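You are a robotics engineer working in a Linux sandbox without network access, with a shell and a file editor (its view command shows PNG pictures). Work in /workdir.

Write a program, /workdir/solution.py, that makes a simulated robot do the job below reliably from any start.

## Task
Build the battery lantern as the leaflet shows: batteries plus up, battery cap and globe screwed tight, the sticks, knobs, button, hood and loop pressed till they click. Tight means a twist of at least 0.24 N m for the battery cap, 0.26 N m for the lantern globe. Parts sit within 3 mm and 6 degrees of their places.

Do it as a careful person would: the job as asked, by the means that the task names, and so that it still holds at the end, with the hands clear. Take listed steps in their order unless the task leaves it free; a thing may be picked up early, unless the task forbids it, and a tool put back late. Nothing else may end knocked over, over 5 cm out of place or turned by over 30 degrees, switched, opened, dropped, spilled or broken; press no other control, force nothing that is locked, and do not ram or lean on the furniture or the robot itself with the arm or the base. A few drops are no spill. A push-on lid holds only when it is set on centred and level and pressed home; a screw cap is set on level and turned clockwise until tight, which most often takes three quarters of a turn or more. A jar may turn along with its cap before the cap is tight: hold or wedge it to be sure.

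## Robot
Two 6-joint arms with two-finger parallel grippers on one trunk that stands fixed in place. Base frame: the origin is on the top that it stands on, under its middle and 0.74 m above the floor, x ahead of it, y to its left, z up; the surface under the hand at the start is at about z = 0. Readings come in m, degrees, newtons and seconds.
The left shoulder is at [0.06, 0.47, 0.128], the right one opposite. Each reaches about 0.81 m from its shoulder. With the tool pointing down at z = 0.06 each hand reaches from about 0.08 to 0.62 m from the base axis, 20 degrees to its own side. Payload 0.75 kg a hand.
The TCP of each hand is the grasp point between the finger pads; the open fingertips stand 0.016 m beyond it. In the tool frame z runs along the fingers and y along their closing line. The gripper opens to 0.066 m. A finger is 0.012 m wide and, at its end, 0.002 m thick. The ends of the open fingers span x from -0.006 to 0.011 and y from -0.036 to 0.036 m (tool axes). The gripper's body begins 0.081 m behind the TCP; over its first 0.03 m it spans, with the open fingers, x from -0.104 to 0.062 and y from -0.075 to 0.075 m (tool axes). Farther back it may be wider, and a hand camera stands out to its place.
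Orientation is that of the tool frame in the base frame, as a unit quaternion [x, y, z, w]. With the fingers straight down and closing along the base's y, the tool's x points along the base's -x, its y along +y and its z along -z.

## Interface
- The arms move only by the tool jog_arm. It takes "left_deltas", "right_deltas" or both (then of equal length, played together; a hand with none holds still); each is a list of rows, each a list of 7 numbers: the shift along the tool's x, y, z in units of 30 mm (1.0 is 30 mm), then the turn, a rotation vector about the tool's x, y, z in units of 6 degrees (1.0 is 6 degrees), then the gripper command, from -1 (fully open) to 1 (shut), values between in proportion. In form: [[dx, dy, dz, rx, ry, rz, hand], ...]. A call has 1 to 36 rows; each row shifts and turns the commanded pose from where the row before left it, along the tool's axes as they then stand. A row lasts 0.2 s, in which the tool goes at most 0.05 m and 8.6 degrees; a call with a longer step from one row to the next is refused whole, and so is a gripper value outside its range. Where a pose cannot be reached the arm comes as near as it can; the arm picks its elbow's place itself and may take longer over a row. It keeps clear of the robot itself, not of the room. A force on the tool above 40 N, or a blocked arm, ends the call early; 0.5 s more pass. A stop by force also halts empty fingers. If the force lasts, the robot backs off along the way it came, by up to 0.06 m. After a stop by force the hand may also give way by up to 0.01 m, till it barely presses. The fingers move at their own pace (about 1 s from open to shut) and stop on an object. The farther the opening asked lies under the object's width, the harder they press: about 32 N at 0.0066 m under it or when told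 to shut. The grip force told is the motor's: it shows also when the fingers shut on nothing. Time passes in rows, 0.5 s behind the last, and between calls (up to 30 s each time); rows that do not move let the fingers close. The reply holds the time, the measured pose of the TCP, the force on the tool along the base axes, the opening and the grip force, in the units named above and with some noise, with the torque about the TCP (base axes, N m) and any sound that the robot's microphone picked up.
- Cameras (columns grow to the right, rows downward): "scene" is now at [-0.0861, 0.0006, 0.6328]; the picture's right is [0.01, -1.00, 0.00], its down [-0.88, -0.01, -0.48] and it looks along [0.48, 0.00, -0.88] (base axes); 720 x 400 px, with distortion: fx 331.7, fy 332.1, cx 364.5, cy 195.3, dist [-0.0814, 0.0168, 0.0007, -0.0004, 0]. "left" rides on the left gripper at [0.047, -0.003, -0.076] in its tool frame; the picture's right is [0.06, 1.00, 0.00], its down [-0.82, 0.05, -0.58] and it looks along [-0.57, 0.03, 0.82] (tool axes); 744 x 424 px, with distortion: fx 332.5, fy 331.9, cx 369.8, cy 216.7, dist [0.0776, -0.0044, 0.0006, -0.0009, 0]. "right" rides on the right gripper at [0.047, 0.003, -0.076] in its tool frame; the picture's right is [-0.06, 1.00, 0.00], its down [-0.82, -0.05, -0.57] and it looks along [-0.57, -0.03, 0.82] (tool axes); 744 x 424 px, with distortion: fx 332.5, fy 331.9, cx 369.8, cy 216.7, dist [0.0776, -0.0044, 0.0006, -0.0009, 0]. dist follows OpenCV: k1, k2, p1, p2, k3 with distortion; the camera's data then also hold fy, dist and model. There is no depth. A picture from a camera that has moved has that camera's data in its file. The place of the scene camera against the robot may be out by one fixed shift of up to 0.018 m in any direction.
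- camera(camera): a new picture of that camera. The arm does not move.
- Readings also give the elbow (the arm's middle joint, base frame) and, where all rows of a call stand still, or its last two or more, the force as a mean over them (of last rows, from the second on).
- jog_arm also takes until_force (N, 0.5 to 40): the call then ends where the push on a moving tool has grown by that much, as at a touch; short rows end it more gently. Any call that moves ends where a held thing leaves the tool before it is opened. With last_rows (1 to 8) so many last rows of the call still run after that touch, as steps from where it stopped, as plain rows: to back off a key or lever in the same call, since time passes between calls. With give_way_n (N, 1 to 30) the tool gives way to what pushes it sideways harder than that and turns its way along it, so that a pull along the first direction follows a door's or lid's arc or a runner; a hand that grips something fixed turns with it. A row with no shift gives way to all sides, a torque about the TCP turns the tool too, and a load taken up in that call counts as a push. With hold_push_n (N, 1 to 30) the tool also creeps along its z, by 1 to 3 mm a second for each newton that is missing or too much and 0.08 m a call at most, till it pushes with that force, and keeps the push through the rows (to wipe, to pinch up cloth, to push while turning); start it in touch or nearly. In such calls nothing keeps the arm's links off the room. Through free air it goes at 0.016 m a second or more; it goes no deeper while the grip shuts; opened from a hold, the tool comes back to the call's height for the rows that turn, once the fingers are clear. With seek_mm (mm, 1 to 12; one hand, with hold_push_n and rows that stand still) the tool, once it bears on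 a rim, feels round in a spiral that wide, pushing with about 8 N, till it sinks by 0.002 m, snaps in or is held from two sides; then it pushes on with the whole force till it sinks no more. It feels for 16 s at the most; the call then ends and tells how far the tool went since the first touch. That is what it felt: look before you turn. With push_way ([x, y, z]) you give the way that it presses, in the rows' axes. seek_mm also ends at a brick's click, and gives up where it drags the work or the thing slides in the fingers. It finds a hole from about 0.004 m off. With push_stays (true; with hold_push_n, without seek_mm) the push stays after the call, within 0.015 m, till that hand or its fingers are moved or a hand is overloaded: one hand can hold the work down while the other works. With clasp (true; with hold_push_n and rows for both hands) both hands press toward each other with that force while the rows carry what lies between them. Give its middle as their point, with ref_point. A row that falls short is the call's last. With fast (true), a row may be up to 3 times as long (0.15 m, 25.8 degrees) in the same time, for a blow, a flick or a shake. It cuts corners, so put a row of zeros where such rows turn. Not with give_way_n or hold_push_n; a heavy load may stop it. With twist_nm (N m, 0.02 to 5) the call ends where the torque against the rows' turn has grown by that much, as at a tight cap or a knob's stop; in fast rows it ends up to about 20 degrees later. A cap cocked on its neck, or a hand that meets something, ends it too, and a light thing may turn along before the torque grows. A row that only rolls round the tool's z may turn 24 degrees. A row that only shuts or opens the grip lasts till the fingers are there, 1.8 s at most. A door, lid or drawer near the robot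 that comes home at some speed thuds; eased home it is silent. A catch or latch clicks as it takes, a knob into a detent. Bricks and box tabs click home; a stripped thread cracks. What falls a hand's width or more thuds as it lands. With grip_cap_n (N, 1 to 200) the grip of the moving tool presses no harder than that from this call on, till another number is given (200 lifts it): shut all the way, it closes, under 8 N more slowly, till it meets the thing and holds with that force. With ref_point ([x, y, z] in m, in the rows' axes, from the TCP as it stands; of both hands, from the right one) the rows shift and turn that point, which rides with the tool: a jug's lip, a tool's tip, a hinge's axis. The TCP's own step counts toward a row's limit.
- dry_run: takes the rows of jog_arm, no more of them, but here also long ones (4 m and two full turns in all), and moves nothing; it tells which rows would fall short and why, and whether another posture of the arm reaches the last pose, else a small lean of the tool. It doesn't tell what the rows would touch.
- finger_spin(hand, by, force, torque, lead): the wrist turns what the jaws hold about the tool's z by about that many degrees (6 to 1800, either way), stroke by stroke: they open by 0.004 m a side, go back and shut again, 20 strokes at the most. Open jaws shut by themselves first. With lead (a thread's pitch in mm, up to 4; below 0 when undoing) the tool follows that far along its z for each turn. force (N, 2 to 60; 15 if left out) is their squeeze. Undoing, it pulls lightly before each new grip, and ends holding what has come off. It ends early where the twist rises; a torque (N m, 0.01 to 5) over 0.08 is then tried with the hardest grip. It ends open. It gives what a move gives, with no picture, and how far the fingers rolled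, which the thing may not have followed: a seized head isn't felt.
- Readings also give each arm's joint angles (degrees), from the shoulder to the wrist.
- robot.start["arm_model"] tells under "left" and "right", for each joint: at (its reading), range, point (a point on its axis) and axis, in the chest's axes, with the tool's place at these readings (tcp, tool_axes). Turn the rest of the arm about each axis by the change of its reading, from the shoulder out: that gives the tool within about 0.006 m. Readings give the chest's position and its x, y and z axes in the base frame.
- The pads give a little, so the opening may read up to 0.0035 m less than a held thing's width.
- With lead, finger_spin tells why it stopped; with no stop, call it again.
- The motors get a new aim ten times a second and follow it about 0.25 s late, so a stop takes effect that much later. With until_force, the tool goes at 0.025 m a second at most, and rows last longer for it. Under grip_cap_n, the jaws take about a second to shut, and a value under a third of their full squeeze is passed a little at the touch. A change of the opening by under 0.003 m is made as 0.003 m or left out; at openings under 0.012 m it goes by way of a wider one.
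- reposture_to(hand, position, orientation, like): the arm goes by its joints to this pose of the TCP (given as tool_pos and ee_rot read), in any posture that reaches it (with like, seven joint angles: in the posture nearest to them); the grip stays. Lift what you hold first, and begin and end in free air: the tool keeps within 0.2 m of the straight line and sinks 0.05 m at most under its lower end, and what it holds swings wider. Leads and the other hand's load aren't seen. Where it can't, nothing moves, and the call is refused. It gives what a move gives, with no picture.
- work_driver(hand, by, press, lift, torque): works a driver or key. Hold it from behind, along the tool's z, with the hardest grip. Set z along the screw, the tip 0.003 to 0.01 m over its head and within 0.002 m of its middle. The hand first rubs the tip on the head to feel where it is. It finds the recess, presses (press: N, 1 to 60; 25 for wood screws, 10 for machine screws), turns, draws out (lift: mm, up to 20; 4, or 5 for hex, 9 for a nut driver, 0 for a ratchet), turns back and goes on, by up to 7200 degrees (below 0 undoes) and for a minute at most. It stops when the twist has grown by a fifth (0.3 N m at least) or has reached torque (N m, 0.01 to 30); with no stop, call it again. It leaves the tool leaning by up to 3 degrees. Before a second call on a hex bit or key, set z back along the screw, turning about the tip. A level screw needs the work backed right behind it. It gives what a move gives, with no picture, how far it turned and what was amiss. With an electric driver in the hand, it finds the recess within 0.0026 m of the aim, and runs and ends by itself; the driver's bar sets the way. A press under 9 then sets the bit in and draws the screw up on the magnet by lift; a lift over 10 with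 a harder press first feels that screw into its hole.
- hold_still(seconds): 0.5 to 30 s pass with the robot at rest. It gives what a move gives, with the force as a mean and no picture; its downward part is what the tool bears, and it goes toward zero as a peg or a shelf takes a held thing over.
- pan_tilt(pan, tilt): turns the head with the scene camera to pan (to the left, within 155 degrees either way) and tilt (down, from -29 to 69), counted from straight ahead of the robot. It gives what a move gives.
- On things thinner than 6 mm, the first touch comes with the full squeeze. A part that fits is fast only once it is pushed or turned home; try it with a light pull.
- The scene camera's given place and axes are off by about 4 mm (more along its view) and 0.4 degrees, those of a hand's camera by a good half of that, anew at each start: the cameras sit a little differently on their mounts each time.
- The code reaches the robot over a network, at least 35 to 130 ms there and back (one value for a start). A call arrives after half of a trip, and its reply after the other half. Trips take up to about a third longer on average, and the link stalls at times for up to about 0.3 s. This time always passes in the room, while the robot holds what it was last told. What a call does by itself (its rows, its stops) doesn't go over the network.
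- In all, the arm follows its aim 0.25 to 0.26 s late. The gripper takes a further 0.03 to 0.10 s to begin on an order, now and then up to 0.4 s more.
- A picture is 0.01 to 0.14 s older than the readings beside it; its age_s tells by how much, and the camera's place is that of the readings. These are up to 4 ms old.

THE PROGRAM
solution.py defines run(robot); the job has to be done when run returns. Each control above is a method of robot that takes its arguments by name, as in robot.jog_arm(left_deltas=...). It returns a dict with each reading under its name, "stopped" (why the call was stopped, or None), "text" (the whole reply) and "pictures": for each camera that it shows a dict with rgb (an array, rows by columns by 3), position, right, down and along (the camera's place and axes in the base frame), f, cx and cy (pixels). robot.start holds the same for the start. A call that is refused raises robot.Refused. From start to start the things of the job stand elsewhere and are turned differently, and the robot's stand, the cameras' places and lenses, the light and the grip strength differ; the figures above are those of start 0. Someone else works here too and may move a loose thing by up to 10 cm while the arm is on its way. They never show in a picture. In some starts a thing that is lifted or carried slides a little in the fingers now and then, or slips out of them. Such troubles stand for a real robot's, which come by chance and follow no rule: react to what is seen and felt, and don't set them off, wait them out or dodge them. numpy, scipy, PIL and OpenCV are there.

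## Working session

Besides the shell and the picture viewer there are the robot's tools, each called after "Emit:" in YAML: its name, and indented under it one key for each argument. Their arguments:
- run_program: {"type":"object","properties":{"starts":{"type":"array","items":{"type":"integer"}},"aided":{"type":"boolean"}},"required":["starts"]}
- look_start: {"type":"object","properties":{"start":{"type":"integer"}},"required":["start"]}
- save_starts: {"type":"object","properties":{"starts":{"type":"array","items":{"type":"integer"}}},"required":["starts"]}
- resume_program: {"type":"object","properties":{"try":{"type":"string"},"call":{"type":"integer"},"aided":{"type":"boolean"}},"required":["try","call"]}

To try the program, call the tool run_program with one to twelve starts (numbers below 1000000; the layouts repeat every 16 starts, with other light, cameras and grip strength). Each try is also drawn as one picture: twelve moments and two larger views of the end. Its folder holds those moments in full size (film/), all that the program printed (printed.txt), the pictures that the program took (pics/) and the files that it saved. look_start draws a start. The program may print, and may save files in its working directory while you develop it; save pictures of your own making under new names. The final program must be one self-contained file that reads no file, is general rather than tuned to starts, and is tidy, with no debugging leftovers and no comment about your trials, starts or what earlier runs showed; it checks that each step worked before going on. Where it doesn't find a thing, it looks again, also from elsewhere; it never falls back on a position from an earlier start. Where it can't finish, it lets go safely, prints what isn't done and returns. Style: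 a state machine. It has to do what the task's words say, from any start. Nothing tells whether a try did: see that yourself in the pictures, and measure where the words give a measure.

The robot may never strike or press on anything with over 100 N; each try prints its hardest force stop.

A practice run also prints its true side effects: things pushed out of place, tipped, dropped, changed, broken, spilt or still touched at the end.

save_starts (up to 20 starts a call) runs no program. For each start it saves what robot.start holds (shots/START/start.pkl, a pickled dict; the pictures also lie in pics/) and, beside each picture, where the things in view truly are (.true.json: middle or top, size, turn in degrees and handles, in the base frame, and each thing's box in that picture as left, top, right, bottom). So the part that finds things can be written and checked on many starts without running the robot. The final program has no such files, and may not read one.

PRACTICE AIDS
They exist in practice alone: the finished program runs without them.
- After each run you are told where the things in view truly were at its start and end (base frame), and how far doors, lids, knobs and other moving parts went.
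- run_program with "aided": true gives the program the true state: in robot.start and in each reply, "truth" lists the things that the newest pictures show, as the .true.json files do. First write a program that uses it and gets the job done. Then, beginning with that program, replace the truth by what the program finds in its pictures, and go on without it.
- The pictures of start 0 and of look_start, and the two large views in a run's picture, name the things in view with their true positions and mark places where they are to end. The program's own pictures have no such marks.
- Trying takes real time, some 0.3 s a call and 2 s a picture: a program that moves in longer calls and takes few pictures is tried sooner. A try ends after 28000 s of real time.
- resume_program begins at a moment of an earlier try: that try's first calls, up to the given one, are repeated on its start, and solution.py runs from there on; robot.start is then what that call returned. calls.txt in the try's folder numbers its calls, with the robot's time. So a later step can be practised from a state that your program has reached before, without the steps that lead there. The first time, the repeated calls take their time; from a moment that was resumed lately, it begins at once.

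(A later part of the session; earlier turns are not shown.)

```bash
cd /workdir; cat src/g_detect.py src/h_scene.py
```

```text
# ---------------------------------------------------------------- finding things

class Part:
    """A part with its frame, and how well that explained the picture it was found in."""

    def __init__(self, kind, frame, score=1.0):
        self.kind, self.frame, self.score = kind, frame, score
        self.moves = self.troubles = 0

    @property
    def middle(self):
        return apply(self.frame, self.kind.middle)

    @property
    def lying(self):
        return abs(self.frame[2, 2]) < 0.7

    def turned(self, angle):
        """The part's frame turned about the vertical through its middle."""
        return pose(turn(UP * angle), self.middle) @ shifted(self.frame, -self.middle)


class Chart:
    """A view projected onto the table, as tones that tell how each cell differs from the table's wood."""

    CELL = 2 * MM

    def __init__(self, view, screens, middle=(0.28, 0.03), half=(0.42, 0.83)):
        self.eye, self.corner = view.eye, np.subtract(middle[:2], half)
        rows, columns = 6 * (np.array(half) / self.CELL / 3).astype(int)
        grid = np.dstack([*np.mgrid[:rows, :columns], np.zeros((rows, columns))]) * self.CELL + [*self.corner, 0]
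        coarse = grid[1::3, 1::3]
        sight = unit(coarse - view.eye)
        shown = view.inside(view.project(coarse), 6) & (sight @ view.frame[:3, 2] > 0.5) & (sight[..., 2] < -0.38)
        shown[shown] = ~hidden(coarse[shown], view.eye, screens)
        self.shown = cv2.erode(shown.repeat(3, 0).repeat(3, 1).astype(np.uint8), np.ones((3, 3))) > 0
        blurred = cv2.GaussianBlur(view.image, (0, 0), max(0.01, 0.16 / view.eye[2] - 0.25))
        logs = np.log(cv2.remap(blurred, view.project(grid).astype(np.float32), None, cv2.INTER_LINEAR) + 12)
        tones = logs @ np.array([[1, 0, 0], [-1, 1, 0.5], [0, -1, 0]], np.float32)
        wood = self.shown & (tones[..., 0] > 0.08) & (tones[..., 1] > 0.18) & (tones[..., 2] > 2.1)
        if wood.any():
            tones -= np.median(tones[wood], 0)
        wood = (self.shown & (abs(tones) < [0.1, 0.15, 0.15]).all(-1)).astype(np.float32)
        sums = cv2.blur(np.dstack([tones * wood[..., None], wood]), (131, 131))
        self.plain = np.dstack([tones - sums[..., :3] / (sums[..., 3:] + 0.02), np.ones_like(wood)]) * self.shown[..., None]
        self.energy = np.dstack([(self.plain[..., :3] ** 2).sum(-1), ~self.shown])

    def cells(self, points):
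        """The row and column in which points show."""
        flat = self.eye[:2] + (points[..., :2] - self.eye[:2]) * self.eye[2] / np.maximum(self.eye[2] - points[..., 2:], 0.03)
        return (flat - self.corner) / self.CELL

    def place(self, cell, height):
        """The point at a height that shows in a cell."""
        return self.eye + (np.r_[np.array(cell) * self.CELL + self.corner, 0] - self.eye) * (1 - height / self.eye[2])

    def shows(self, part):
        """The share of a part that is in view."""
        cells = self.cells(apply(part.frame, part.kind.points)).round().astype(int)
        within = ((cells >= 0) & (cells < self.shown.shape)).all(1)
        return self.shown[tuple(cells[within].T)].sum() / len(cells)

    def blank(self, sketch, frame, grow=1):
        """Takes the cells that a thing explains out of the search."""
        mask = np.zeros(self.shown.shape, np.uint8)
        for _, points in sketch:
            cv2.fillConvexPoly(mask, cv2.convexHull(self.cells(apply(frame, points)).round().astype(np.int32)[:, ::-1].copy()), 1)
        self.drop(np.nonzero(cv2.dilate(mask, np.ones((2 * grow + 1,) * 2))))

    def drop(self, mask):
        self.shown[mask], self.plain[mask], self.energy[mask] = False, 0, (0, 1)

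    def likeness(self, tone):
        tone = np.array(TONES[tone], np.float32)
        distance = self.energy[..., 0] - cv2.transform(self.plain, np.r_[2 * tone, 0][None]) + tone @ tone
        return np.maximum(1 - distance / (0.6 * tone @ tone), 0)

    def regions(self, mask, bridge, trim, area):
        """The outlines on the table of a mask's large regions, with small holes bridged and thin parts trimmed."""
        mask = cv2.morphologyEx(mask.astype(np.uint8), cv2.MORPH_CLOSE, np.ones((bridge, bridge)))
        solid = cv2.drawContours(mask, cv2.findContours(mask, cv2.RETR_EXTERNAL, cv2.CHAIN_APPROX_SIMPLE)[0], -1, 1, cv2.FILLED)
        outlines = cv2.findContours(cv2.morphologyEx(solid, cv2.MORPH_OPEN, np.ones((trim, trim))), cv2.RETR_EXTERNAL, cv2.CHAIN_APPROX_NONE)[0]
        return [(outline[:, 0, ::-1] * self.CELL + self.corner).astype(np.float32)
                for outline in outlines if cv2.contourArea(outline) * self.CELL ** 2 > area]

    def within(self, outline):
        """The cells inside the convex hull of some points on the table."""
        cells = ((outline - self.corner) / self.CELL).round().astype(np.int32)[:, ::-1].copy()
        return cv2.fillConvexPoly(np.zeros(self.shown.shape, np.uint8), cv2.convexHull(cells), 1) > 0

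    def crop(self):
        """Takes all that lies off the wooden top out of the search."""
        woods = self.regions(self.shown & (self.energy[..., 0] < 0.02), 3, 9, 0.004)
        if woods:
            self.drop(~self.within(np.vstack(woods)))

    def leaflets(self):
        """The frames of the standing leaflets, at the middle of their lower edge with x pointing behind it, and their half widths."""
        for outline in self.regions(self.likeness("paper") > 0.75, 5, 15, 0.012):
            if np.median(self.plain[self.within(outline) & self.shown, 2]) < 0.125:
                continue
            corners = cv2.approxPolyDP(cv2.convexHull(outline), 0.006, True)[:, 0].astype(float)
            edges = [(end - start, (start + end) / 2) for start, end in zip(corners, np.roll(corners, -1, 0))]
            along, middle = max(edges, key=lambda edge: -edge[0][1] - 2 * abs(edge[0][0]))
            if middle[0] > 0.2:
                yield pose(turn(UP * (heading(along) + np.pi / 2)), [*middle, 0]), np.linalg.norm(along) / 2

    def spots(self):
        """The middles and radii of the small things that nothing explains."""
        for outline in self.regions(self.energy[..., 0] > 0.1, 3, 3, 0.0001):
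            middle, radius = cv2.minEnclosingCircle(outline)
            if radius < 0.04:
                yield self.place((middle - self.corner) / self.CELL, 0.02) * [1, 1, 0], radius

    def draw(self, kind, frame):
        """The tones that a part would show, the cells it would cover, and the corner cell of both."""
        level = apply(inverse(frame), self.eye)[2]
        patches = sorted(kind.sketch, key=lambda patch: -abs(patch[1][:, 2].mean() - level))
        outlines = [self.cells(apply(frame, points)) for _, points in patches]
        corner = np.vstack(outlines).min(0).astype(int) - 5
        size = np.vstack(outlines).max(0).astype(int) + 7 - corner
        canvas = np.zeros((*(3 * size), 4), np.float32)
        for (tone, _), outline in zip(patches, outlines):
            polygon = cv2.convexHull((3 * (outline - corner) + 1).round().astype(np.int32)[:, ::-1].copy())
            cv2.fillConvexPoly(canvas, polygon, (*TONES[tone], 1))
        canvas = cv2.GaussianBlur(cv2.resize(canvas, size[::-1].tolist(), interpolation=cv2.INTER_AREA), (3, 3), 0.7)
        return canvas[..., :3], canvas[..., 3], corner

    def match(self, kind, frame, reach):
        """Moves a part over the table to where it explains most of what is seen in and around it."""
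        if not self.shows(Part(kind, frame)):
            return Part(kind, frame, 0)
        tones, cover, corner = self.draw(kind, frame)
        reach = int(reach / self.CELL)
        low, high = corner - reach, corner + cover.shape + reach
        window = np.s_[max(low[0], 0):high[0], max(low[1], 0):high[1]]
        border = [*zip(np.maximum(-low, 0), np.maximum(high - self.shown.shape, 0)), (0, 0)]
        square = (tones ** 2).sum(-1)
        around = 2 * cv2.dilate(cover, np.ones((7, 7))) - cv2.dilate(cover, np.ones((3, 3)))
        gain = cv2.matchTemplate(np.pad(self.plain[window], border), np.dstack([2 * tones, -square]), cv2.TM_CCORR)
        total = cv2.matchTemplate(np.pad(self.energy[window] - np.float32([0, 1]), border) + np.float32([0, 1]),
                                  np.dstack([around, 0.4 * square]), cv2.TM_CCORR)
        scores = gain / (total + 0.03 * square.sum())
        best = np.array(np.unravel_index(scores.argmax(), scores.shape))
        shift = (best - reach) * self.CELL * (1 - apply(frame, kind.middle)[2] / self.eye[2])
        return Part(kind, shifted(frame, [*shift, 0]), float(scores.max()))

    def seeds(self, kind, count):
        """For each clear tone of a part, the cells that look most like a patch of that tone and of its size."""
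        size = (0.008 if kind is LOOP else kind.radius) / self.CELL / 2
        for tone in dict.fromkeys(tone for tone, _ in kind.sketch if np.linalg.norm(TONES[tone]) > 0.2):
            likeness = cv2.resize(self.likeness(tone), None, fx=0.5, fy=0.5, interpolation=cv2.INTER_AREA)
            response = cv2.GaussianBlur(likeness, (0, 0), 0.8 * size) - cv2.GaussianBlur(likeness, (0, 0), 1.7 * size)
            peaks = np.argwhere((response > 0.015) & (response == cv2.dilate(response, np.ones((5, 5)))))
            yield from 2 * peaks[np.argsort(-response[tuple(peaks.T)])[:count]] + 0.5

    def fitting(self, kind, cell):
        """The likeliest rest of a part that shows in a cell."""
        found = []
        for rest, doubt in kind.rests:
            turns = 12 if kind in (FOOT, RACK, LOOP) or abs(rest[2, 2]) < 0.5 else 4 if kind is CAP else 1
            middle = apply(rest, kind.middle)
            spot = pose(None, self.place(cell, middle[2]) * [1, 1, 0])
            frames = spot @ spins(turns) @ shifted(rest, -middle * [1, 1, 0])
            best = max((self.match(kind, frame, 0.008 + 0.2 * kind.height) for frame in frames), key=lambda part: part.score)
            for step in (12, 6, 3) if best.score > 0.3 and turns == 12 else ():
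                best = max([best] + [self.match(kind, best.turned(way * step * DEG), 0.004) for way in (-1, 1)], key=lambda part: part.score)
            best.score -= doubt
            found.append(best)
            if best.score > 0.75:
                break
        return max(found, key=lambda part: part.score)

    def candidates(self, kind, count=1):
        """Parts of a kind at the likeliest cells, the best first; the search ends once enough of them are beyond doubt."""
        found = []
        for cell in self.seeds(kind, 3 + 3 * kind.count):
            part = self.fitting(kind, cell)
            twins = [other for other in found if np.linalg.norm(other.middle - part.middle) < 0.012]
            if all(other.score < part.score for other in twins):
                found = [other for other in found if other not in twins] + [part]
            if sum(other.score > 0.68 for other in found) >= count:
                break
        return sorted(found, key=lambda part: -part.score)

# ---------------------------------------------------------------- the table

def rod(start, end, radius):
    return Shape().tube(0, radius / MM, 0, np.linalg.norm(end - start) / MM).placed(pose(swing(UP, unit(end - start)), start))


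def body_screens(arms, looking=None):
    """The solids of the robot that may hide the table; of the arm that looks, only its base."""
    screens = rod(0 * UP, 0.02 * UP, 0.064) + rod(0 * UP, MAST_TOP, 0.036)
    for arm in arms:
        floor = arm.chain.shoulder * [1, 1, 0]
        screens += rod(floor - 0.01 * UP, floor + 0.015 * UP, 0.112) + rod(floor, floor + 0.17 * UP, 0.08)
        screens += rod(floor + [0, 0, 0.03], floor + [-0.22, 0, 0.03], 0.075)
        if arm is not looking:
            elbow, wrist, tool = arm.chain.links(arm.joints)
            screens += rod(arm.chain.shoulder, elbow, 0.06) + rod(elbow, wrist, 0.06)
            screens += Shape().hull(hand_points(0.066) / MM, -10).placed(tool)
    return screens


MAST_TOP = np.array([-0.2, 0, 0.5])
LEAFLET = np.array([(0, 0), (0.08, 0.27), (0.19, 0)])
NEST_BOARD = (np.array([0.0, 0]), (0.075, 0.065), 0.006)
RACK_BOARD = (np.array([-0.022, 0]), (0.046, 0.08), 0.01)


class Table:
    """What is known of the things on the table. The frames of fitted parts are relative to the foot."""

    def __init__(self, arms):
        self.arms = arms
        self.foot = self.rack = None
        self.leaflets, self.clutter = [], []
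        self.loose, self.fitted, self.phantoms = [], [], []

    def has(self, kind):
        return [part for part in self.fitted if part.kind is kind]

    def frame_of(self, kind):
        return self.foot if kind is FOOT else self.foot @ self.has(kind)[-1].frame

    def lantern_shape(self, origin):
        """The lantern as far as it is built, in the axes of a frame."""
        foot = inverse(origin) @ self.foot
        shape = Shape().join(foot_shape(bare=not self.has(CAP)), foot)
        for part in self.fitted:
            shape.join(part.kind.shape, foot @ part.frame, edges=part.kind is not BATTERY or not self.has(CAP))
        return shape

    def shift(self, shift):
        """Moves all that the head has seen, once the place of its camera is better known."""
        self.foot, self.rack = (frame if frame is None else shifted(frame, shift) for frame in (self.foot, self.rack))
        self.leaflets = [(shifted(frame, shift), half) for frame, half in self.leaflets]
        self.clutter = [(middle + shift, radius) for middle, radius in self.clutter]
        for part in self.loose:
            part.frame = shifted(part.frame, shift)

    def boards(self):
        """Frame, half size and height of the boards that things can stand on."""
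        return [(frame @ pose(None, [*middle, 0]), half, height)
                for frame, (middle, half, height) in ((self.foot, NEST_BOARD), (self.rack, RACK_BOARD)) if frame is not None]

    def floor(self, point):
        return max([0] + [height for frame, half, height in self.boards() if (abs(apply(inverse(frame), point)[:2]) < half).all()])

    def blocks(self, but=None):
        neck = self.foot @ pose(None, [*NECK * MM, 0])
        blocks = [Block(self.foot, 0.011, 0, 0.0195, (0.045, 0.033)), Block(neck, 0.029, 0, 0.042), Block(neck, 0.025, 0, 0.054),
                  Block(np.eye(4), 0.06, 0, 0.03), Block(pose(swing(UP, unit(MAST_TOP))), 0.04, 0, 0.7)]
        blocks += [Block(frame, 0, 0, height, half) for frame, half, height in self.boards()]
        blocks += [Block(frame @ pose(turn([0, 0.3, 0]), [0.025, 0, 0]), 0, 0, 0.29, (0.03, half + 0.006)) for frame, half in self.leaflets]
        blocks += [Block(pose(None, middle), radius, 0, 0.036) for middle, radius in self.clutter]
        if self.rack is not None:
            blocks += [Block(self.rack @ pose(None, [*np.array(at) * MM, 0]), radius, 0, height)
                       for places, radius, height in ((HOLDERS, 0.009, 0.02), (WELLS, 0.011, 0.032)) for at in places]
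        for arm in self.arms:
            base = pose(None, arm.chain.shoulder * [1, 1, 0])
            blocks += [Block(base, 0.08, 0, 0.17), Block(base, 0.105, 0, 0.012)]
        for kind, frame in [(part.kind, self.foot @ part.frame) for part in self.fitted] + [(part.kind, part.frame) for part in self.loose if part is not but]:
            blocks += [Block(frame, *section) for section in kind.profile]
        return blocks

    def screens(self):
        """The solids of the leaflets and the lantern."""
        screens = []
        for frame, half in self.leaflets:
            screens += Shape().hull([np.array([x, y, z]) / MM for x, z in LEAFLET for y in (-half, half)], -4).placed(frame)
        for part in self.fitted:
            for radius, low, high in part.kind.profile / MM:
                screens += Shape().tube(0, radius, low, high, skin=-4).placed(self.foot @ part.frame)
        return screens

    def chart(self, view, looking=None, **window):
        """A view's chart without the robot and the fixed things."""
        chart = Chart(view, view.screens + body_screens(self.arms, looking) + self.screens(), **window)
        chart.blank(FOOT.sketch, self.foot, 3)
        if self.rack is not None:
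            chart.blank(RACK.sketch[len(HOLDERS):], self.rack)
        return chart

    def furnish(self, view):
        """Finds the leaflets, the rack and the sticks in it."""
        chart = self.chart(view)
        self.leaflets = list(chart.leaflets())
        for rack in chart.candidates(RACK)[:1]:
            if rack.score > 0.45:
                self.rack = rack.frame
                self.loose = [Part(STICK, rack.frame @ pose(None, np.array([*at, 11]) * MM)) for at in HOLDERS]

    def lacking(self, kind):
        return kind.count - sum(part.kind is kind for part in self.loose + self.fitted)

    def grounded(self, part, eye):
        """The part moved along the line of sight onto the board that it stands on."""
        way = (eye - part.middle) / (eye[2] - part.middle[2])
        part.frame = shifted(part.frame, way * self.floor(part.middle + way * 0.005))
        return part

    def track(self, chart, slack, but=None):
        """Follows the known parts in a chart and blanks them; returns those that should show and do not."""
        gone = []
        for part in sorted(self.loose, key=lambda part: (-part.middle[2], -part.kind.radius)):
            if part is not but:
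                seen = chart.match(part.kind, part.frame, 0.014)
                if seen.score > 0.5 and np.linalg.norm(seen.middle - part.middle) > slack:
                    part.frame = seen.frame
                if seen.score < 0.3 and chart.shows(part) > 0.8:
                    gone.append(part)
                else:
                    chart.blank(part.kind.sketch, seen.frame if seen.score > 0.3 else part.frame)
        return gone

    def discover(self, chart, phantoms, weakest):
        """Adds the parts that are lacking and show in a chart: the plain ones first, and the large before the small."""
        for least in (0.62, weakest):
            for kind in KINDS:
                for part in chart.candidates(kind, self.lacking(kind)) if self.lacking(kind) > 0 else []:
                    if self.lacking(kind) > 0 and min(part.score, chart.match(kind, part.frame, 0.004).score) > least and not any(
                            other.kind is kind and np.linalg.norm(other.middle - part.middle) < 0.025 for other in phantoms):
                        chart.blank(kind.sketch, part.frame)
                        self.loose.append(self.grounded(part, chart.eye))

    def survey(self, view):
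        """Brings everything up to date from the head's view."""
        chart = self.chart(view)
        chart.crop()
        gone = self.track(chart, 0.009)
        self.loose = [part for part in self.loose if part not in gone]
        self.discover(chart, self.phantoms, 0.4)
        self.clutter = [(middle, radius) for middle, radius in chart.spots()
                        if all(np.linalg.norm((part.middle - middle)[:2]) > radius + part.kind.radius + 0.015 for part in self.loose)]

    def reject(self, part):
        """Forgets a part that a close look did not find; its troubles count how often that happened there."""
        self.loose.remove(part)
        part.troubles = 1 + sum(other.kind is part.kind and np.linalg.norm(other.middle - part.middle) < 0.025 for other in self.phantoms)
        self.phantoms.append(part)

    def solids(self, but=None):
        return [solid for part in self.loose if part is not but for solid in part.kind.shape.placed(part.frame)]

    def confirm(self, part, view, arm):
        """Sets a part's frame by its edges in a hand's view; tells whether it is there."""
        chart = self.chart(view, arm, middle=part.middle, half=(0.24, 0.24))
        self.track(chart, 0, part)
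        view.screens = view.screens + self.solids(part)
        twins = [other.middle for other in self.loose if other.kind is part.kind and other is not part]
        fits = [Fit(part.kind.shape, view, part.frame, resting_spread(part, 8), search=25)]
        for seen in chart.candidates(part.kind)[:2]:
            if seen.score > 0.34 and all(np.linalg.norm(seen.middle - middle) > 0.02 for middle in twins):
                fits.append(Fit(part.kind.shape, view, self.grounded(seen, view.eye).frame, resting_spread(seen, 3)))
        best = max(fits, key=lambda fit: fit.quality)
        if part.kind is BATTERY and abs(best.frame[2, 2]) < 0.7:
            reverse = Part(BATTERY, best.frame @ pose(turn([np.pi, 0, 0]), UP * 0.036))
            if goldenness(view, reverse.frame) > goldenness(view, best.frame):
                best = Fit(BATTERY.shape, view, reverse.frame, resting_spread(reverse, 3))
        if best.quality > part.kind.sharpness:
            part.frame = best.frame
        return best.quality > part.kind.sharpness


def goldenness(view, frame):
    """How yellow a picture is where a lying battery's plus end would be."""
    axis = apply(frame, np.linspace(0.038, 0.047, 8)[:, None] * UP)
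    aside = unit(np.cross(view.eye - axis[0], frame[:3, 2]))
    skin = axis[:, None] + np.linspace(-3, 3, 5)[:, None] * MM * aside + 6 * MM * np.cross(frame[:3, 2], aside)
    return np.median(np.log(view.colours(view.project(skin.reshape(-1, 3))) + 12) @ [-1, 2, -1])


def resting_spread(part, across):
    """How far a part may be from where it is thought to rest."""
    return spread([across, across, 1.5], [8, 8, 10] if part.kind is LOOP else [1, 1, 10] if part.lying else [0.4, 0.4, 20])
```

```bash
cd /workdir; cat src/i_plan.py; cat t41.py; cat lg.sh; cat ck.py; cat ed.py; cat t39.py
```

```text
# ---------------------------------------------------------------- planning

class Step:
    """A step of the leaflet. The seats are on a base, as they end up. Over its seat, a part can pass sideways at the
    height `clear`, has found its way in under the height `home`, and is let go or fastened from the height `proud`.
    A part that hides its seat is held aside by `peek` for the last look."""

    def __init__(self, kind, base, places, height, fastening, clear, home, proud, peek=0):
        self.kind, self.base, self.fastening = kind, base, fastening
        self.seats = [pose(None, np.array([*place, height]) * MM) for place in places]
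        self.clear, self.home, self.proud, self.peek = clear * MM, home * MM, proud * MM, peek * MM
        self.turns = spins(2 if kind is LOOP else 36)


AXIS = [(0, 0)]
STEPS = [*(Step(knob, FOOT, [PINS[knob.name]], 20, "click", 10, 7.5, 1.5) for knob in KNOBS),
         Step(BATTERY, FOOT, TUBES, 20, "drop", 34, 12, 4),
         Step(CAP, FOOT, [NECK], 46, "screw", 25, 10, 7),
         Step(RING, CAP, AXIS, 28.5, "hook", 16, 16, 16),
         Step(STICK, CAP, SOCKETS, 36.5, "click", 9.5, 7.3, 4.5),
         Step(REFLECTOR, CAP, AXIS, 95, "drop", 8, 4, 0),
         Step(GLOBE, CAP, AXIS, 37, "screw", 79, 10.5, 7),
         Step(HOOD, GLOBE, AXIS, 82, "click", 6, 3.5, 1.2, peek=90),
         Step(LOOP, HOOD, AXIS, 28.5, "click", 8.5, 5, 1.2)]
HANDOVER_COST = 3


def openings(kind):
    """The hand's opening to take a part, and to let go of it on the lantern."""
    return min(kind.width + 0.014, 0.066), kind.width + 0.007


def grasps_of(kind):
    return np.array([kind.grasp(pitch) for pitch in kind.pitches])


def sight_costs(kind):
    """What each pitch costs at the lantern, where the camera must see the seat and not look straight along a slender part."""
    pitches = kind.pitches / DEG
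    return (np.maximum(-10 - pitches, 0) / 12) ** 2 + 3 * (kind.level > 4 * kind.radius) * (abs(pitches - 27) < 9)


def table_grasps(kind, frames, count=36):
    """For each frame and pitch, the tool frames that take a part resting there, with the fingers closing level."""
    sideways = np.cross(UP, frames[:, :3, 2])
    if np.linalg.norm(sideways[0]) < 0.7:
        return frames[:, None, None] @ spins(count) @ grasps_of(kind)[:, None]
    rolls = [pose(turn(UP * (heading(way @ frame[:3, :3]) - np.pi / 2))) for frame, way in zip(frames, sideways)]
    return (frames @ rolls)[:, None, None] @ spins(2) @ grasps_of(kind)[:, None]


def seat_costs(arm, step, seat, blocks):
    tools = shifted(seat, UP * step.proud) @ step.turns @ grasps_of(step.kind)[:, None]
    return efforts(arm, tools, openings(step.kind)[1], blocks, step.clear - step.proud + 0.012).min(1) + sight_costs(step.kind)


def next_seat(table, step):
    """The free seat that would be hardest to fill last."""
    base = table.frame_of(step.base)
    taken = [(table.foot @ part.frame)[:3, 3] for part in table.has(step.kind)]
    seats = [pose(table.foot[:3, :3], (base @ seat)[:3, 3]) for seat in step.seats]
    free = [seat for seat in seats if all(np.linalg.norm(seat[:3, 3] - place) > 0.01 for place in taken)]

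    def hardness(seat):
        blocks = table.blocks() + [Block(other, *section) for other in free if other is not seat for section in step.kind.profile]
        return min(seat_costs(arm, step, seat, blocks).min() for arm in table.arms)

    return max(free, key=hardness) if len(free) > 1 else free[0]


def free_spots(table, part, near, count=10):
    """Places on the bare table with room for a part, spread out and as near as can be to some points."""
    spots = np.array([(x, y, 0) for x in np.arange(0, 0.5, 0.02) for y in np.arange(-0.5, 0.5, 0.02)])
    size = max(part.kind.radius, part.kind.height / 2)
    spare = clearance(spots[:, None] + 0.004 * UP, table.blocks(part), 0.1)[:, 0] - size
    costs = np.max([np.linalg.norm((spots - point)[:, :2], axis=1) for point in near], 0) + 2 * np.maximum(0.04 - spare, 0)
    costs[(spare < 0.012) | (np.linalg.norm(spots, axis=1) < 0.11)] = np.inf
    chosen = []
    while len(chosen) < count and np.isfinite(costs.min()):
        chosen.append(spots[costs.argmin()])
        costs[np.linalg.norm(spots - chosen[-1], axis=1) < 0.045] = np.inf
    return chosen


def table_rests(kind, spots):
    """Arrays of frames in which a part can be left at some spots: first standing, if it is steady, and then lying."""
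    if kind not in (STICK, LOOP):
        yield np.array([pose(None, spot) for spot in spots])
    for rest in [rest for rest, _ in kind.rests if abs(rest[2, 2]) < 0.5]:
        lying = spins(12) @ shifted(rest, -apply(rest, kind.middle) * [1, 1, 0])
        yield np.concatenate([pose(None, spot) @ lying for spot in spots[:6]])


def laying_tools(kind, held, rests, lean):
    """The tool frames that hold a part on the table in some rests, or leaning from them by an angle."""
    squared = held @ pose(turn(UP * (heading(held[1, :3]) - np.pi / 2)))
    frames = rests[:, None] @ spins(24 if rests[0, 2, 2] > 0.5 else 2) @ pose(turn([0, lean, 0]))
    frames[..., 2, 3] -= (frames[..., 2, :3] @ kind.points.T).min(-1) + frames[..., 2, 3] if lean else 0
    return (frames @ inverse(squared)).reshape(-1, 4, 4)


class Move:
    """A way to take a part: the arm, its tool's frame in the part's frame, and where the part is put down for a new grip, if at all."""

    def __init__(self, arm, grasp, stop, cost):
        self.arm, self.grasp, self.stop, self.cost = arm, grasp, stop, cost


def moves(table, step, part, seat, count=16):
    """The ways to bring a part to its seat, or to a better place on the table, the best first."""
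    kind, blocks = part.kind, table.blocks(part)
    frame = shifted(part.frame, UP * max(0, table.floor(part.middle) - apply(part.frame, kind.points)[:, 2].min()) * (kind is not LOOP))
    for higher in (0, 2.5 * MM, 5 * MM):
        tools = table_grasps(kind, shifted(frame, UP * higher)[None])[0]
        taking = np.array([efforts(arm, tools, openings(kind)[0], blocks, 0.05) for arm in table.arms])
        if np.isfinite(taking.min()):
            break
    onward = np.array([seat_costs(arm, step, seat, blocks) for arm in table.arms])
    stops = np.full(onward.shape, None)
    handover = HANDOVER_COST * (1 + part.moves) ** 2
    if not (taking.min(2) + onward).min() < taking.min() + onward.min() + handover:
        shoulders = [arm.chain.shoulder for arm in table.arms]
        for rests in list(table_rests(kind, free_spots(table, part, shoulders + [seat[:3, 3]])))[:1 if frame[2, 2] > 0.7 and kind is not LOOP else 2]:
            there = np.array([efforts(arm, table_grasps(kind, rests, 12), openings(kind)[0], blocks, 0.05).min(2) for arm in table.arms])
            via = there + (there + onward[:, None]).min((0, 2))[:, None] + handover + 2 * (rests[0, 2, 2] < 0.5)
            for index in zip(*np.nonzero(via.min(1) < onward)):
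                stops[index], onward[index] = rests[via.argmin(1)[index]], via.min(1)[index]
    costs = taking + onward[..., None]
    order = zip(*np.unravel_index(np.argsort(costs, axis=None)[:count], costs.shape))
    return [Move(table.arms[side], inverse(frame) @ tools[pitch, spin], stops[side, pitch], costs[side, pitch, spin])
            for side, pitch, spin in order if np.isfinite(costs[side, pitch, spin])]


def settled(part):
    """The rest on the table that a part falls into from its frame."""
    rest = max((rest for rest, _ in part.kind.rests), key=lambda rest: -abs(rest[2, 2] - part.frame[2, 2]))
    if abs(rest[2, 2]) > 0.7:
        return pose(swing(part.frame[:3, 2], rest[:3, 2]) @ part.frame[:3, :3], part.frame[:3, 3] * [1, 1, 0] + rest[:3, 3])
    return pose(turn(UP * heading(part.frame[:3, 2])), part.frame[:3, 3] * [1, 1, 0]) @ rest
from ck import *
run='026_start39'; ims=[]; groups=[]; poses=[]
for c in [698, 703, 713, 729, 733, 740, 756, 760, 768, 785, 789, 797, 800, 825, 839, 842, 845]:
    job,V=load(run,c-1 if c in(713,) else c); v=view_of(run,c,V)
    T=v.tool@job.held if job.held is not None else job.part.frame if job.state in('take','plan') else job.seat
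    rolls=range(-30,31,15) if c<830 else range(0,180,15)
    fits=[Fit(LOOP.shape,v,T@pose(turn(UP*a*DEG)),spread([3,3,1.5],6),search=s) for a in rolls for s in (0,15)]
    f=max(fits,key=lambda f:f.quality); F=f.frame
    print(c,job.state,round(f.quality,2),f.count,'tilt',round(np.arccos(F[2,2])/DEG,1),'roll',round(np.arcsin(F[2,1])/DEG,1),'z',round(F[2,3]*1e3,1),show(change_between(F,T)))
    groups.append(v); poses.append(F)
    ims.append(overlay(LOOP.shape,v,F,sc=200,pad=20,flip=False))
montage(ims,'tmp/m.png',6)
def build(G):
    bow = Shape(DARK).rim(G['R'], 0, 48, fillet=G['r'], half=180, crease=0).tube(11, 15.2, -1.3, 1.3)
    return (Shape(DARK).rim(G['b'], 0, 30, facing=-45, fillet=0.4, crease=0).wall(G['b'], 1, 11.7, 8).rim(G['b'], G['h'], 30, fillet=0.6, crease=0)
            .tube(0, 8.8, 0, 12.7).join(bow, pose(turn([0, np.pi / 2, 0]), [0, 0, G['c'] * MM])))
calib(build,dict(R=13.1,r=2.1,b=8.8,h=12.7,c=25.2),['R','r','h','c'],groups,poses,spread([3,3,1.5],6))
def build2(off):
  def b(G):
    s=Shape(DARK).rim(G['b'], 0, 30, facing=-45, fillet=0.4, crease=0).wall(G['b'], 1, 11.7, 8).rim(G['b'], G['h'], 30, fillet=0.6, crease=0).tube(0, 8.8, 0, 12.3)
    bow=Shape(DARK).tube(11, 14.6, -1.3, 1.3)
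    P=apply(pose(turn(UP*off*DEG)),circle(G['R'],0,12))
    for a,c in zip(P,np.roll(P,1,0)):
        bow.sweep(a+np.array([.125,.375,.625,.875])[:,None]*(c-a),unit(c-a),UP,G['r'],180,0)
    return s.join(bow, pose(turn([0, np.pi / 2, 0]), [0, 0, G['c'] * MM]))
  return b
good=[i for i in range(17) if i not in(2,11,12)]
for off in (0,15):
    G,P=calib(build2(off),dict(R=13,r=2.1,b=8.8,h=12.3,c=25.5),['R','r','h','c'],[groups[i] for i in good],[poses[i] for i in good],spread([3,3,1.5],8),scales=(4,3,3,2,2,1.5,1,1,1))
    for F in P: print('  ',round(np.arccos(F[2,2])/DEG,1),round(np.arcsin(F[2,1])/DEG,1),round(F[2,3]*1e3,1),end=';')
    print()
    sh=build2(off)(G); ims=[]
    for i in (2,11,12):
        v=groups[i]; T=poses[i]; pads=apply(v.tool,PAD)
        fits=[Fit(sh,v,pose(turn(v.tool[:3,1]*t*DEG),pads)@shifted(T,-pads)@pose(turn(UP*a*DEG)),spread(2,6),search=s) for a in range(-30,31,15) for t in range(-30,31,10) for s in (0,15)]
        f=max(fits,key=lambda f:f.quality); F=f.frame
        print(i,round(f.quality,2),f.count,'tilt',round(np.arccos(F[2,2])/DEG,1),'roll',round(np.arcsin(F[2,1])/DEG,1),'z',round(F[2,3]*1e3,1),apply(inverse(F),pads)*1e3)
        ims.append(overlay(sh,v,F,sc=300,pad=20,flip=False))
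    montage(ims,f'tmp/m{off}.png',3)
#!/bin/bash
# lg.sh RUN [from-pattern]: compact log
cut -c1-170 runs/$1/log.txt | grep -v '\[pic' | grep -v ' survey \| choose \| inspect \| release ' | sed -n "/${2:-.}/,\$p"
import pickle,types,numpy as np,glob,os,sys,json,cv2
from lib import *
def load(run,call=None):
    CK,V=pickle.load(open(f'/workdir/runs/{run}/ck.pkl','rb'))
    call=max(CK) if call is None else max(c for c in CK if c<=call)
    d=pickle.loads(CK[call]); st=pickle.load(open('/workdir/shots/0/start.pkl','rb'))
    robot=types.SimpleNamespace(start=st,Refused=Exception); job=Job(robot); K={k.name:k for k in KINDS}
    def P(p):
        if p is None: return None
        q=Part(K[p[0]],p[1],p[2]); q.moves,q.troubles=p[3:5]; return q
    for a,x in zip(job.arms,d['arms']): a.__dict__.update(x)
    job.table.__dict__.update(d['table']); job.__dict__.update(d['job'])
    for k,v in d['lists'].items(): setattr(job.table,k,[P(p) for p in v])
    job.arm=job.arms[d['arm']]; job.step=None if d['step'] is None else STEPS[d['step']]; job.part=P(d['part']) if d['pi'] is None else job.table.loose[d['pi']]
    job.move=d['move'] and Move(job.arms[d['move'][0]],*d['move'][1:]); job.state=d['state']; job.call=call
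    return job,V
def picfile(run,call):
    """the file of the picture taken by a call"""
    lines=[l.split() for l in open(f'/workdir/runs/{run}/calls.txt')]
    cams=[int(l[0]) for l in lines if l[-1]=='camera']
    fs=sorted(glob.glob(f'/workdir/runs/{run}/pics/*.png'),key=lambda f:int(os.path.basename(f).split('_')[0]))[3:]
    return fs[cams.index(call)]
def view_of(run,call,V=None):
    f=picfile(run,call); j=json.load(open(f[:-4]+'.json')); j['rgb']=cv2.imread(f)[...,::-1]; v=View(j)
    for x in V or []:
        if x['call']==call: v.frame,v.tool=x['frame'],x['tool']; v.screens=finger_screens(x['width'],v.tool); v.opening=x['width']
    return v
def pics(run,calls,out='/workdir/tmp/m.png',cols=2,scale=0.7,box=None):
    ims=[cv2.imread(picfile(run,c)) for c in calls]
    ims=[(255*(i/255.)**0.7).astype(np.uint8) for i in ims]
    if box: ims=[i[box[1]:box[3],box[0]:box[2]] for i in ims]
    montage(ims,out,cols,scale)
def sub(f,a,b,n=1):
    f='/workdir/src/'+f if '/' not in f else f
    s=open(f).read(); assert a in s,(f,a); open(f,'w').write(s.replace(a,b) if n==0 else s.replace(a,b,n))
def between(f,a,b,new):
    f='/workdir/src/'+f if '/' not in f else f
    s=open(f).read(); i=s.index(a); j=s.index(b,i+1) if b else len(s); open(f,'w').write(s[:i]+new+s[j:])
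from ck import *
import re,sys
run=sys.argv[1]; L=open(f'runs/{run}/log.txt').read(); i=L.index(sys.argv[2]); 
calls=[int(x) for x in re.findall(r'\[pic (\d+)',L[i:])][:int(sys.argv[3])]
print(calls); ims=[]
for c in calls:
    job,V=load(run,c); v=view_of(run,c,V)
    T=v.tool@job.held if job.held is not None else job.part.frame if job.state in('take','plan') else job.seat
    im=overlay(job.step.kind.shape,v,T,sc=280,pad=40,flip=False)
    cv2.putText(im,f'{c} {job.state}',(2,14),0,0.5,(0,255,0)); ims.append(im)
montage(ims,'tmp/m.png',6)
```

```bash
cd /workdir; cat st.py; python st.py 026 | cut -c1-200 | grep -i "stick" | head -40; ls runs | tail -30
```

```text
import sys,re,glob,collections
rows=collections.defaultdict(list)
for run in sorted(sum([glob.glob(f'runs/{p}*') for p in sys.argv[1:]],[])):
    cur=None
    for l in open(run+'/log.txt'):
        m=re.match(r'\d+ t=\d+ cpu=\d+ (\w+) (.*)',l)
        if m:
            cur=m.groups()
            if cur[0]=='insert': rows[cur[1]].append([run[-2:]])
        elif l.startswith('   set on'):
            v=[float(x) for x in re.search(r'\[(.*?)\]',l).group(1).split()]
            rows[cur[1]][-1].append('(%.1f %.1f|%.1f)'%tuple(v[:3]))
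for k,v in rows.items(): print(k,' '.join(x[0]+':'+''.join(x[1:]) for x in v))
led stick 39:(0.4 -1.3|7.3) 39:(-0.0 -0.5|7.6)(0.4 -1.1|5.8) 39:(-0.1 -0.2|7.7)(0.0 -0.1|7.1) 42:(0.9 -0.9|8.0)(0.7 -1.1|7.7)(0.1 -0.0|4.8) 42:(0.2 -0.8|6.6) 42:(1.0 -1.1|7.4)(-0.7 1.1|10.4)(-3.5 -1.7
020_start25
020_start26
020_start27
020_start28
020_start29
020_start30
020_start31
021_start21
022_start17
022_start18
022_start23
022_start25
022_start26
022_start27
022_start28
022_start30
023_start16
024_start16
024_start17
024_start18
024_start19
025_start17
026_start18
026_start32
026_start36
026_start37
026_start39
026_start42
027_start37
028_start37
```

```bash
cd /workdir; ./lg.sh 026_start39 "take seal" | head -150 | cut -c1-130
```

```text
371 t=618 cpu=76 take seal ring
   hover 0.92 126 [ 0.1 -0.5 -0.1  0.  -0.2  1.2] [ 172.55 -342.3    -0.02]
      v [-0.   1.2  2.6] [-0.2  0.2  0.2]
      v [-0.1  0.1  0.1] [ 0.5 -0.7  0.9]
   at grasp [ 0.3  0.6 -0.1  0.  -0.1  0.1] [-0.62 -0.18  0.09 -0.24 -0.58 -0.72]
   width 0.0028
379 t=628 cpu=77 review seal ring
   held 0.94 87 [-1.7  0.4 -0.2  0.4 -0.3 -0.2] 0.0028
380 t=628 cpu=77 aim seal ring
   held 0.5 87 [ 0.8  0.2  1.2  0.1 -1.2  0.9] 0.0021
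384 t=633 cpu=77 review seal ring
   held 0.88 90 [ 0.3  0.1  4.6 -1.3 -0.2 -1.9] 0.0021
386 t=636 cpu=78 aim seal ring
   held 0.8 90 [ 0.1  0.1 -0.1 -0.5  0.  -0.5] 0.0021
   seat 0.74 430 [-0.1  1.2 -0.1 -0.5 -0.1  0.3] [0.07 0.05 0.14]
390 t=642 cpu=78 hook seal ring
   hooked [-1.4  1.1 13.1  2.4  5.8  0.1]
396 t=650 cpu=78 verify seal ring
   seat 0.72 538 [-0.9  1.2  0.  -0.6 -0.4  0.3] [0.05 0.04 0.14]
   measured 0.67 121 [-0.4  0.   3.4 -0.2 -0.6  0.2]
403 t=663 cpu=82 plan led stick
   plan left pitch -10.0 cost 0.5 at [0.41 0.17 0.04] False None
404 t=663 cpu=83 take led stick
   hover 0.99 90 [ 0.1  0.   0.8 -0.  -0.2 -0.8] [408.95 171.69  11.26]
      v [ 0.4 -0.4 12.2] [ 0.5  0.7 -0.9]
      v [-0.   0.8  2.6] [ 0.7 -0.2 -0.1]
      v [ 0.8 -0.   0.1] [-0.2  0.  -0.4]
   at grasp [-0.3 -0.3  0.  -0.4  0.1  0.4] [ 0.02  0.57 -0.25 -0.43  0.03  0.  ]
   width 0.0105
416 t=679 cpu=84 review led stick
   held 0.79 71 [-1.  -0.   0.3 -0.  -2.1  1.2] 0.0105
417 t=679 cpu=84 aim led stick
   held 0.8 72 [-0.1  0.  -0.1  0.  -1.1 -0. ] 0.0105
   seat 0.66 512 [ 0.2  0.1  0.1  0.1 -0.1  0.1] [0.06 0.07 0.18]
421 t=686 cpu=85 insert led stick
   over seat [ 1.  -0.8 14.3 -0.3 -0.1  0. ] [-0.01  1.28 -1.02  0.31  0.57  0.01]
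      v [-0.2  0.6  6.2] [-1.  2. -1.]
      v [ 0.2 -0.6  2.6] [-1.8  2.5 -2. ]
      v [ 0.4 -1.3  0.8] [ 2.3 -2.7  3.5]
   set on False [ 0.4 -1.3  7.3 -0.2 -0.   0. ] [ 2.3 -2.7  3.5]
428 t=695 cpu=85 push led stick
   push 7 [ 0.3 -0.8  6.4 -0.1 -0.1 -0. ] [-0.2 -0.8  5.6]
   push 12 [ 0.  -0.1  4.1  0.  -0.1 -0. ] [ 3.4 -3.7 12.2]
   >> 431 jog_arm heard: snap
   push 18 [-1.   1.2  0.6  0.2  0.2 -0. ] [ 0.2  0.8 13.5]
   eased [-1.1  1.7  0.6  0.3  0.2 -0. ] [ 1.4 -1.4  9.8]
434 t=703 cpu=85 verify led stick
   seat 0.68 553 [ 0.3 -0.4 -0.1  0.  -0.2  0.1] [0.06 0.07 0.18]
   measured 0.97 90 [-0.6  0.9  2.2  0.   0.1  0. ]
441 t=715 cpu=89 plan led stick
   plan left pitch -20.0 cost 2.13 at [0.41 0.22 0.04] False None
442 t=715 cpu=90 take led stick
   hover 0.88 89 [ 0.4 -0.3 -0.3  0.1 -0.1 -0.5] [409.12 219.8   10.53]
      v [ 1.5 -0.5 13.3] [ 0.4 -1.3  0.4]
      v [ 1.  -0.1  1.9] [ 0.9 -1.2 -0.3]
      v [-1.  -0.5  0.2] [-0.2  0.5 -0.9]
   at grasp [-0.3 -0.1  0.4  0.  -0.   0. ] [-0.12  0.52  0.02 -0.4  -0.11  0.07]
   width 0.0105
454 t=731 cpu=91 review led stick
   held 0.71 71 [-0.2 -0.2  0.3 -0.  -0.6  0.4] 0.0105
455 t=731 cpu=91 aim led stick
   held 0.55 69 [ 2.8  0.  -1.1  0.   3.8 -0.3] 0.0105
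   seat 0.76 154 [-0.4  1.   0.3  0.1 -0.1  0.1] [0.08 0.16 0.25]
459 t=740 cpu=93 insert led stick
   over seat [ 0.6 -0.6 16.4 -0.2 -0.1  0.1] [-0.08  0.63 -0.27  0.1   0.25 -0.05]
      v [0.8 0.8 7.2] [-0.5  2.  -1.3]
      v [2.1 0.6 6.2] [-0.5 -0.5 -0.3]
      v [-0.7 -0.   4.5] [ 0.3 -0.2  0.5]
      v [ 0.2 -0.2  0.9] [-0.8  1.4 -0.3]
      v [ 0.7 -1.2  1. ] [ 0.5 -1.5  1.1]
      v [ 0.1 -0.7  1. ] [0.5 0.  0.5]
      v [-0.  -0.5  1.1] [-1.4  0.8 -0.1]
   set on False [-0.  -0.5  7.6 -0.1  0.1 -0.2] [-1.4  0.8 -0.1]
   over seat [-2.1  0.1 13.6  0.2  0.1 -0.3] [-0.06  0.82 -0.27  0.27  0.12 -0.03]
      v [-0.  -1.1  4.5] [ 2.  -2.6  1.4]
      v [-2.4 -0.4  3. ] [ 0.2 -0.6 -0.8]
      v [-0.  -1.2  1.8] [-0.3 -1.6  1. ]
      v [-0.1 -0.3  0.2] [ 0. -2.  1.]
      v [-0.2 -0.4  3.8] [-0.9 -0.7  1.2]
      v [-0.6  0.1  5.2] [-0.7  0.8 -0.6]
      v [ 0.8 -1.2  3.2] [0.  1.7 0.7]
      v [ 0.7 -1.2  3.1] [-0.6  0.9  1.7]
      v [ 0.3 -1.   2.8] [-0.2  1.   2.8]
      v [ 0.4 -1.1  2.8] [-0.5 -0.2  5.2]
   set on False [ 0.4 -1.1  5.8 -0.4 -0.1  0.1] [-0.5 -0.2  5.2]
484 t=771 cpu=93 push led stick
   push 7 [-0.1  0.4  3.9 -0.1 -0.   0. ] [ 0.3 -2.2 10.7]
   >> 486 jog_arm heard: snap
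   push 12 [-1.3  2.3 -0.7  0.6  0.2 -0. ] [ 0.8 -3.2 13.1]
   eased [-1.3  2.4 -0.6  0.6  0.2 -0. ] [ 0.6 -1.1  8.7]
489 t=778 cpu=93 verify led stick
   seat 0.78 252 [ 0.3  0.   0.4 -0.1 -0.2  0. ] [0.07 0.14 0.22]
   measured 0.8 54 [-0.9  0.6  0.  -0.8  0.1 -0.1]
496 t=788 cpu=96 plan led stick
   plan left pitch -10.0 cost 2.15 at [0.41 0.27 0.04] False None
497 t=788 cpu=96 take led stick
   hover 0.99 89 [-0.8 -0.4  0.7 -0.1 -0.2 -1.8] [408.53 267.11  11.21]
      v [-0.7  0.7  9.3] [-0.6  0.5 -0.6]
      v [-0.   1.7  0. ] [ 0.  -0.7 -0.2]
   at grasp [ 0.3  0.6 -1.1  0.  -0.   0.1] [-0.06  0.07  0.42 -0.61 -0.24  0.02]
   width 0.0105
506 t=800 cpu=97 review led stick
   held 0.81 70 [-0.5 -0.4  0.3 -0.  -1.2  0.3] 0.0105
507 t=800 cpu=97 aim led stick
   held 0.79 70 [-0.1  0.1 -0.2  0.  -1.2 -1.1] 0.0105
   seat 0.65 466 [ 0.8 -0.3  0.2 -0.1 -0.1 -0. ] [0.09 0.06 0.21]
511 t=812 cpu=103 insert led stick
   over seat [ 0.4  0.  13.6 -0.1  0.   0.3] [-0.02  1.75 -2.3   0.23  1.16 -0.04]
      v [-0.  -0.3  2.6] [-1.1  0.8 -0.1]
      v [-0.1 -0.2  1.2] [ 1.5 -3.5  3.4]
   set on False [-0.1 -0.2  7.7 -0.2 -0.3 -0.1] [ 1.5 -3.5  3.4]
   over seat [ 0.4  0.5 14.  -0.1 -0.2  0.1] [-0.19  1.74 -2.11  0.21  1.06  0.06]
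      v [ 0.9 -0.2  7.4] [ 0.6 -1.3  1. ]
      v [ 1.2 -0.9  6.6] [ 1.4 -2.9  0.8]
      v [-0.2  1.4  3.6] [-0.8  2.8 -1.6]
      v [ 0.  -0.1  0.6] [ 1.2 -3.3  5.1]
   set on False [ 0.  -0.1  7.1 -0.2 -0.  -0.1] [ 1.2 -3.3  5.1]
524 t=827 cpu=103 push led stick
   push 7 [-0.2 -0.3  5.4 -0.2 -0.  -0.1] [ 2.1 -3.7  8.3]
   push 12 [-0.4 -0.1  4.  -0.   0.  -0.1] [ 0.6 -0.3 10.3]
   >> 527 jog_arm heard: snap
   push 18 [-2.   1.   0.8 -0.   0.4 -0.2] [ 2.5 -3.8 17.8]
   eased [-2.3  1.2  0.8 -0.   0.4 -0.2] [ 2.  -2.3 10.8]
530 t=835 cpu=103 verify led stick
   seat 0.55 537 [ 0.5  0.5 -0.1 -0.3 -0.2 -0. ] [0.09 0.06 0.21]
   measured 0.98 90 [-0.7  0.2  2.7  0.  -0.4  0.1]
537 t=846 cpu=105 plan reflector cap
   plan right pitch -0.0 cost 3.27 at [ 0.28 -0.27  0.01] False None
538 t=846 cpu=106 take reflector cap
   hover 0.88 99 [-0.2 -0.3 -0.3 -0.1 -0.2  0.8] [ 279.48 -265.97   -0.22]
      v [ 0.6  0.5 18.1] [-0.1  0.5 -0.5]
      v [-0.8 -0.7  7.2] [ 0.5  0.3 -0.3]
      v [ 0.2  0.6 -1.1] [ 0.4 -0.6 -0.2]
   at grasp [ 0.2  0.5  0.9  0.1 -0.1  0. ] [-0.1  -0.01  0.13  0.41 -0.37 -0.72]
   width 0.0427
547 t=858 cpu=106 review reflector cap
   held 0.84 89 [ 0.4 -0.1  0.1  0.2  0.1 -0.5] 0.0427
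548 t=858 cpu=106 aim reflector cap
   held 0.89 89 [ 0.2  0.  -0.2  0.   0.4 -0.2] 0.0427
   seat 0.7 388 [-1.4  1.5 -0.  -0.4 -0.4  0.2] [0.13 0.13 0.23]
552 t=864 cpu=107 insert reflector cap
   over seat [-0.2 -1.3 13.5 -0.1  0.1  0. ] [-0.25 -0.08  0.65  0.02 -0.32 -0.18]
      v [-1.3 -0.8  8.3] [-0.9 -1.8 -1.1]
      v [1.1 2.6 6.7] [1.8 1.7 0. ]
      v [-0.   0.9  5. ] [1.6 1.  1.1]
      v [-0.7  0.1  1.7] [2.2 2.9 0.4]
      v [-0.4  0.4 -2.1] [3.1 2.9 0.6]
      v [-1.9 -0.7  1.8] [-1.9 -1.6 -0.7]
      v [-0.8  1.   2.1] [-0.6  0.2 -0.9]
      v [-0.4  0.3  1.9] [-0.3  0.   1.4]
```

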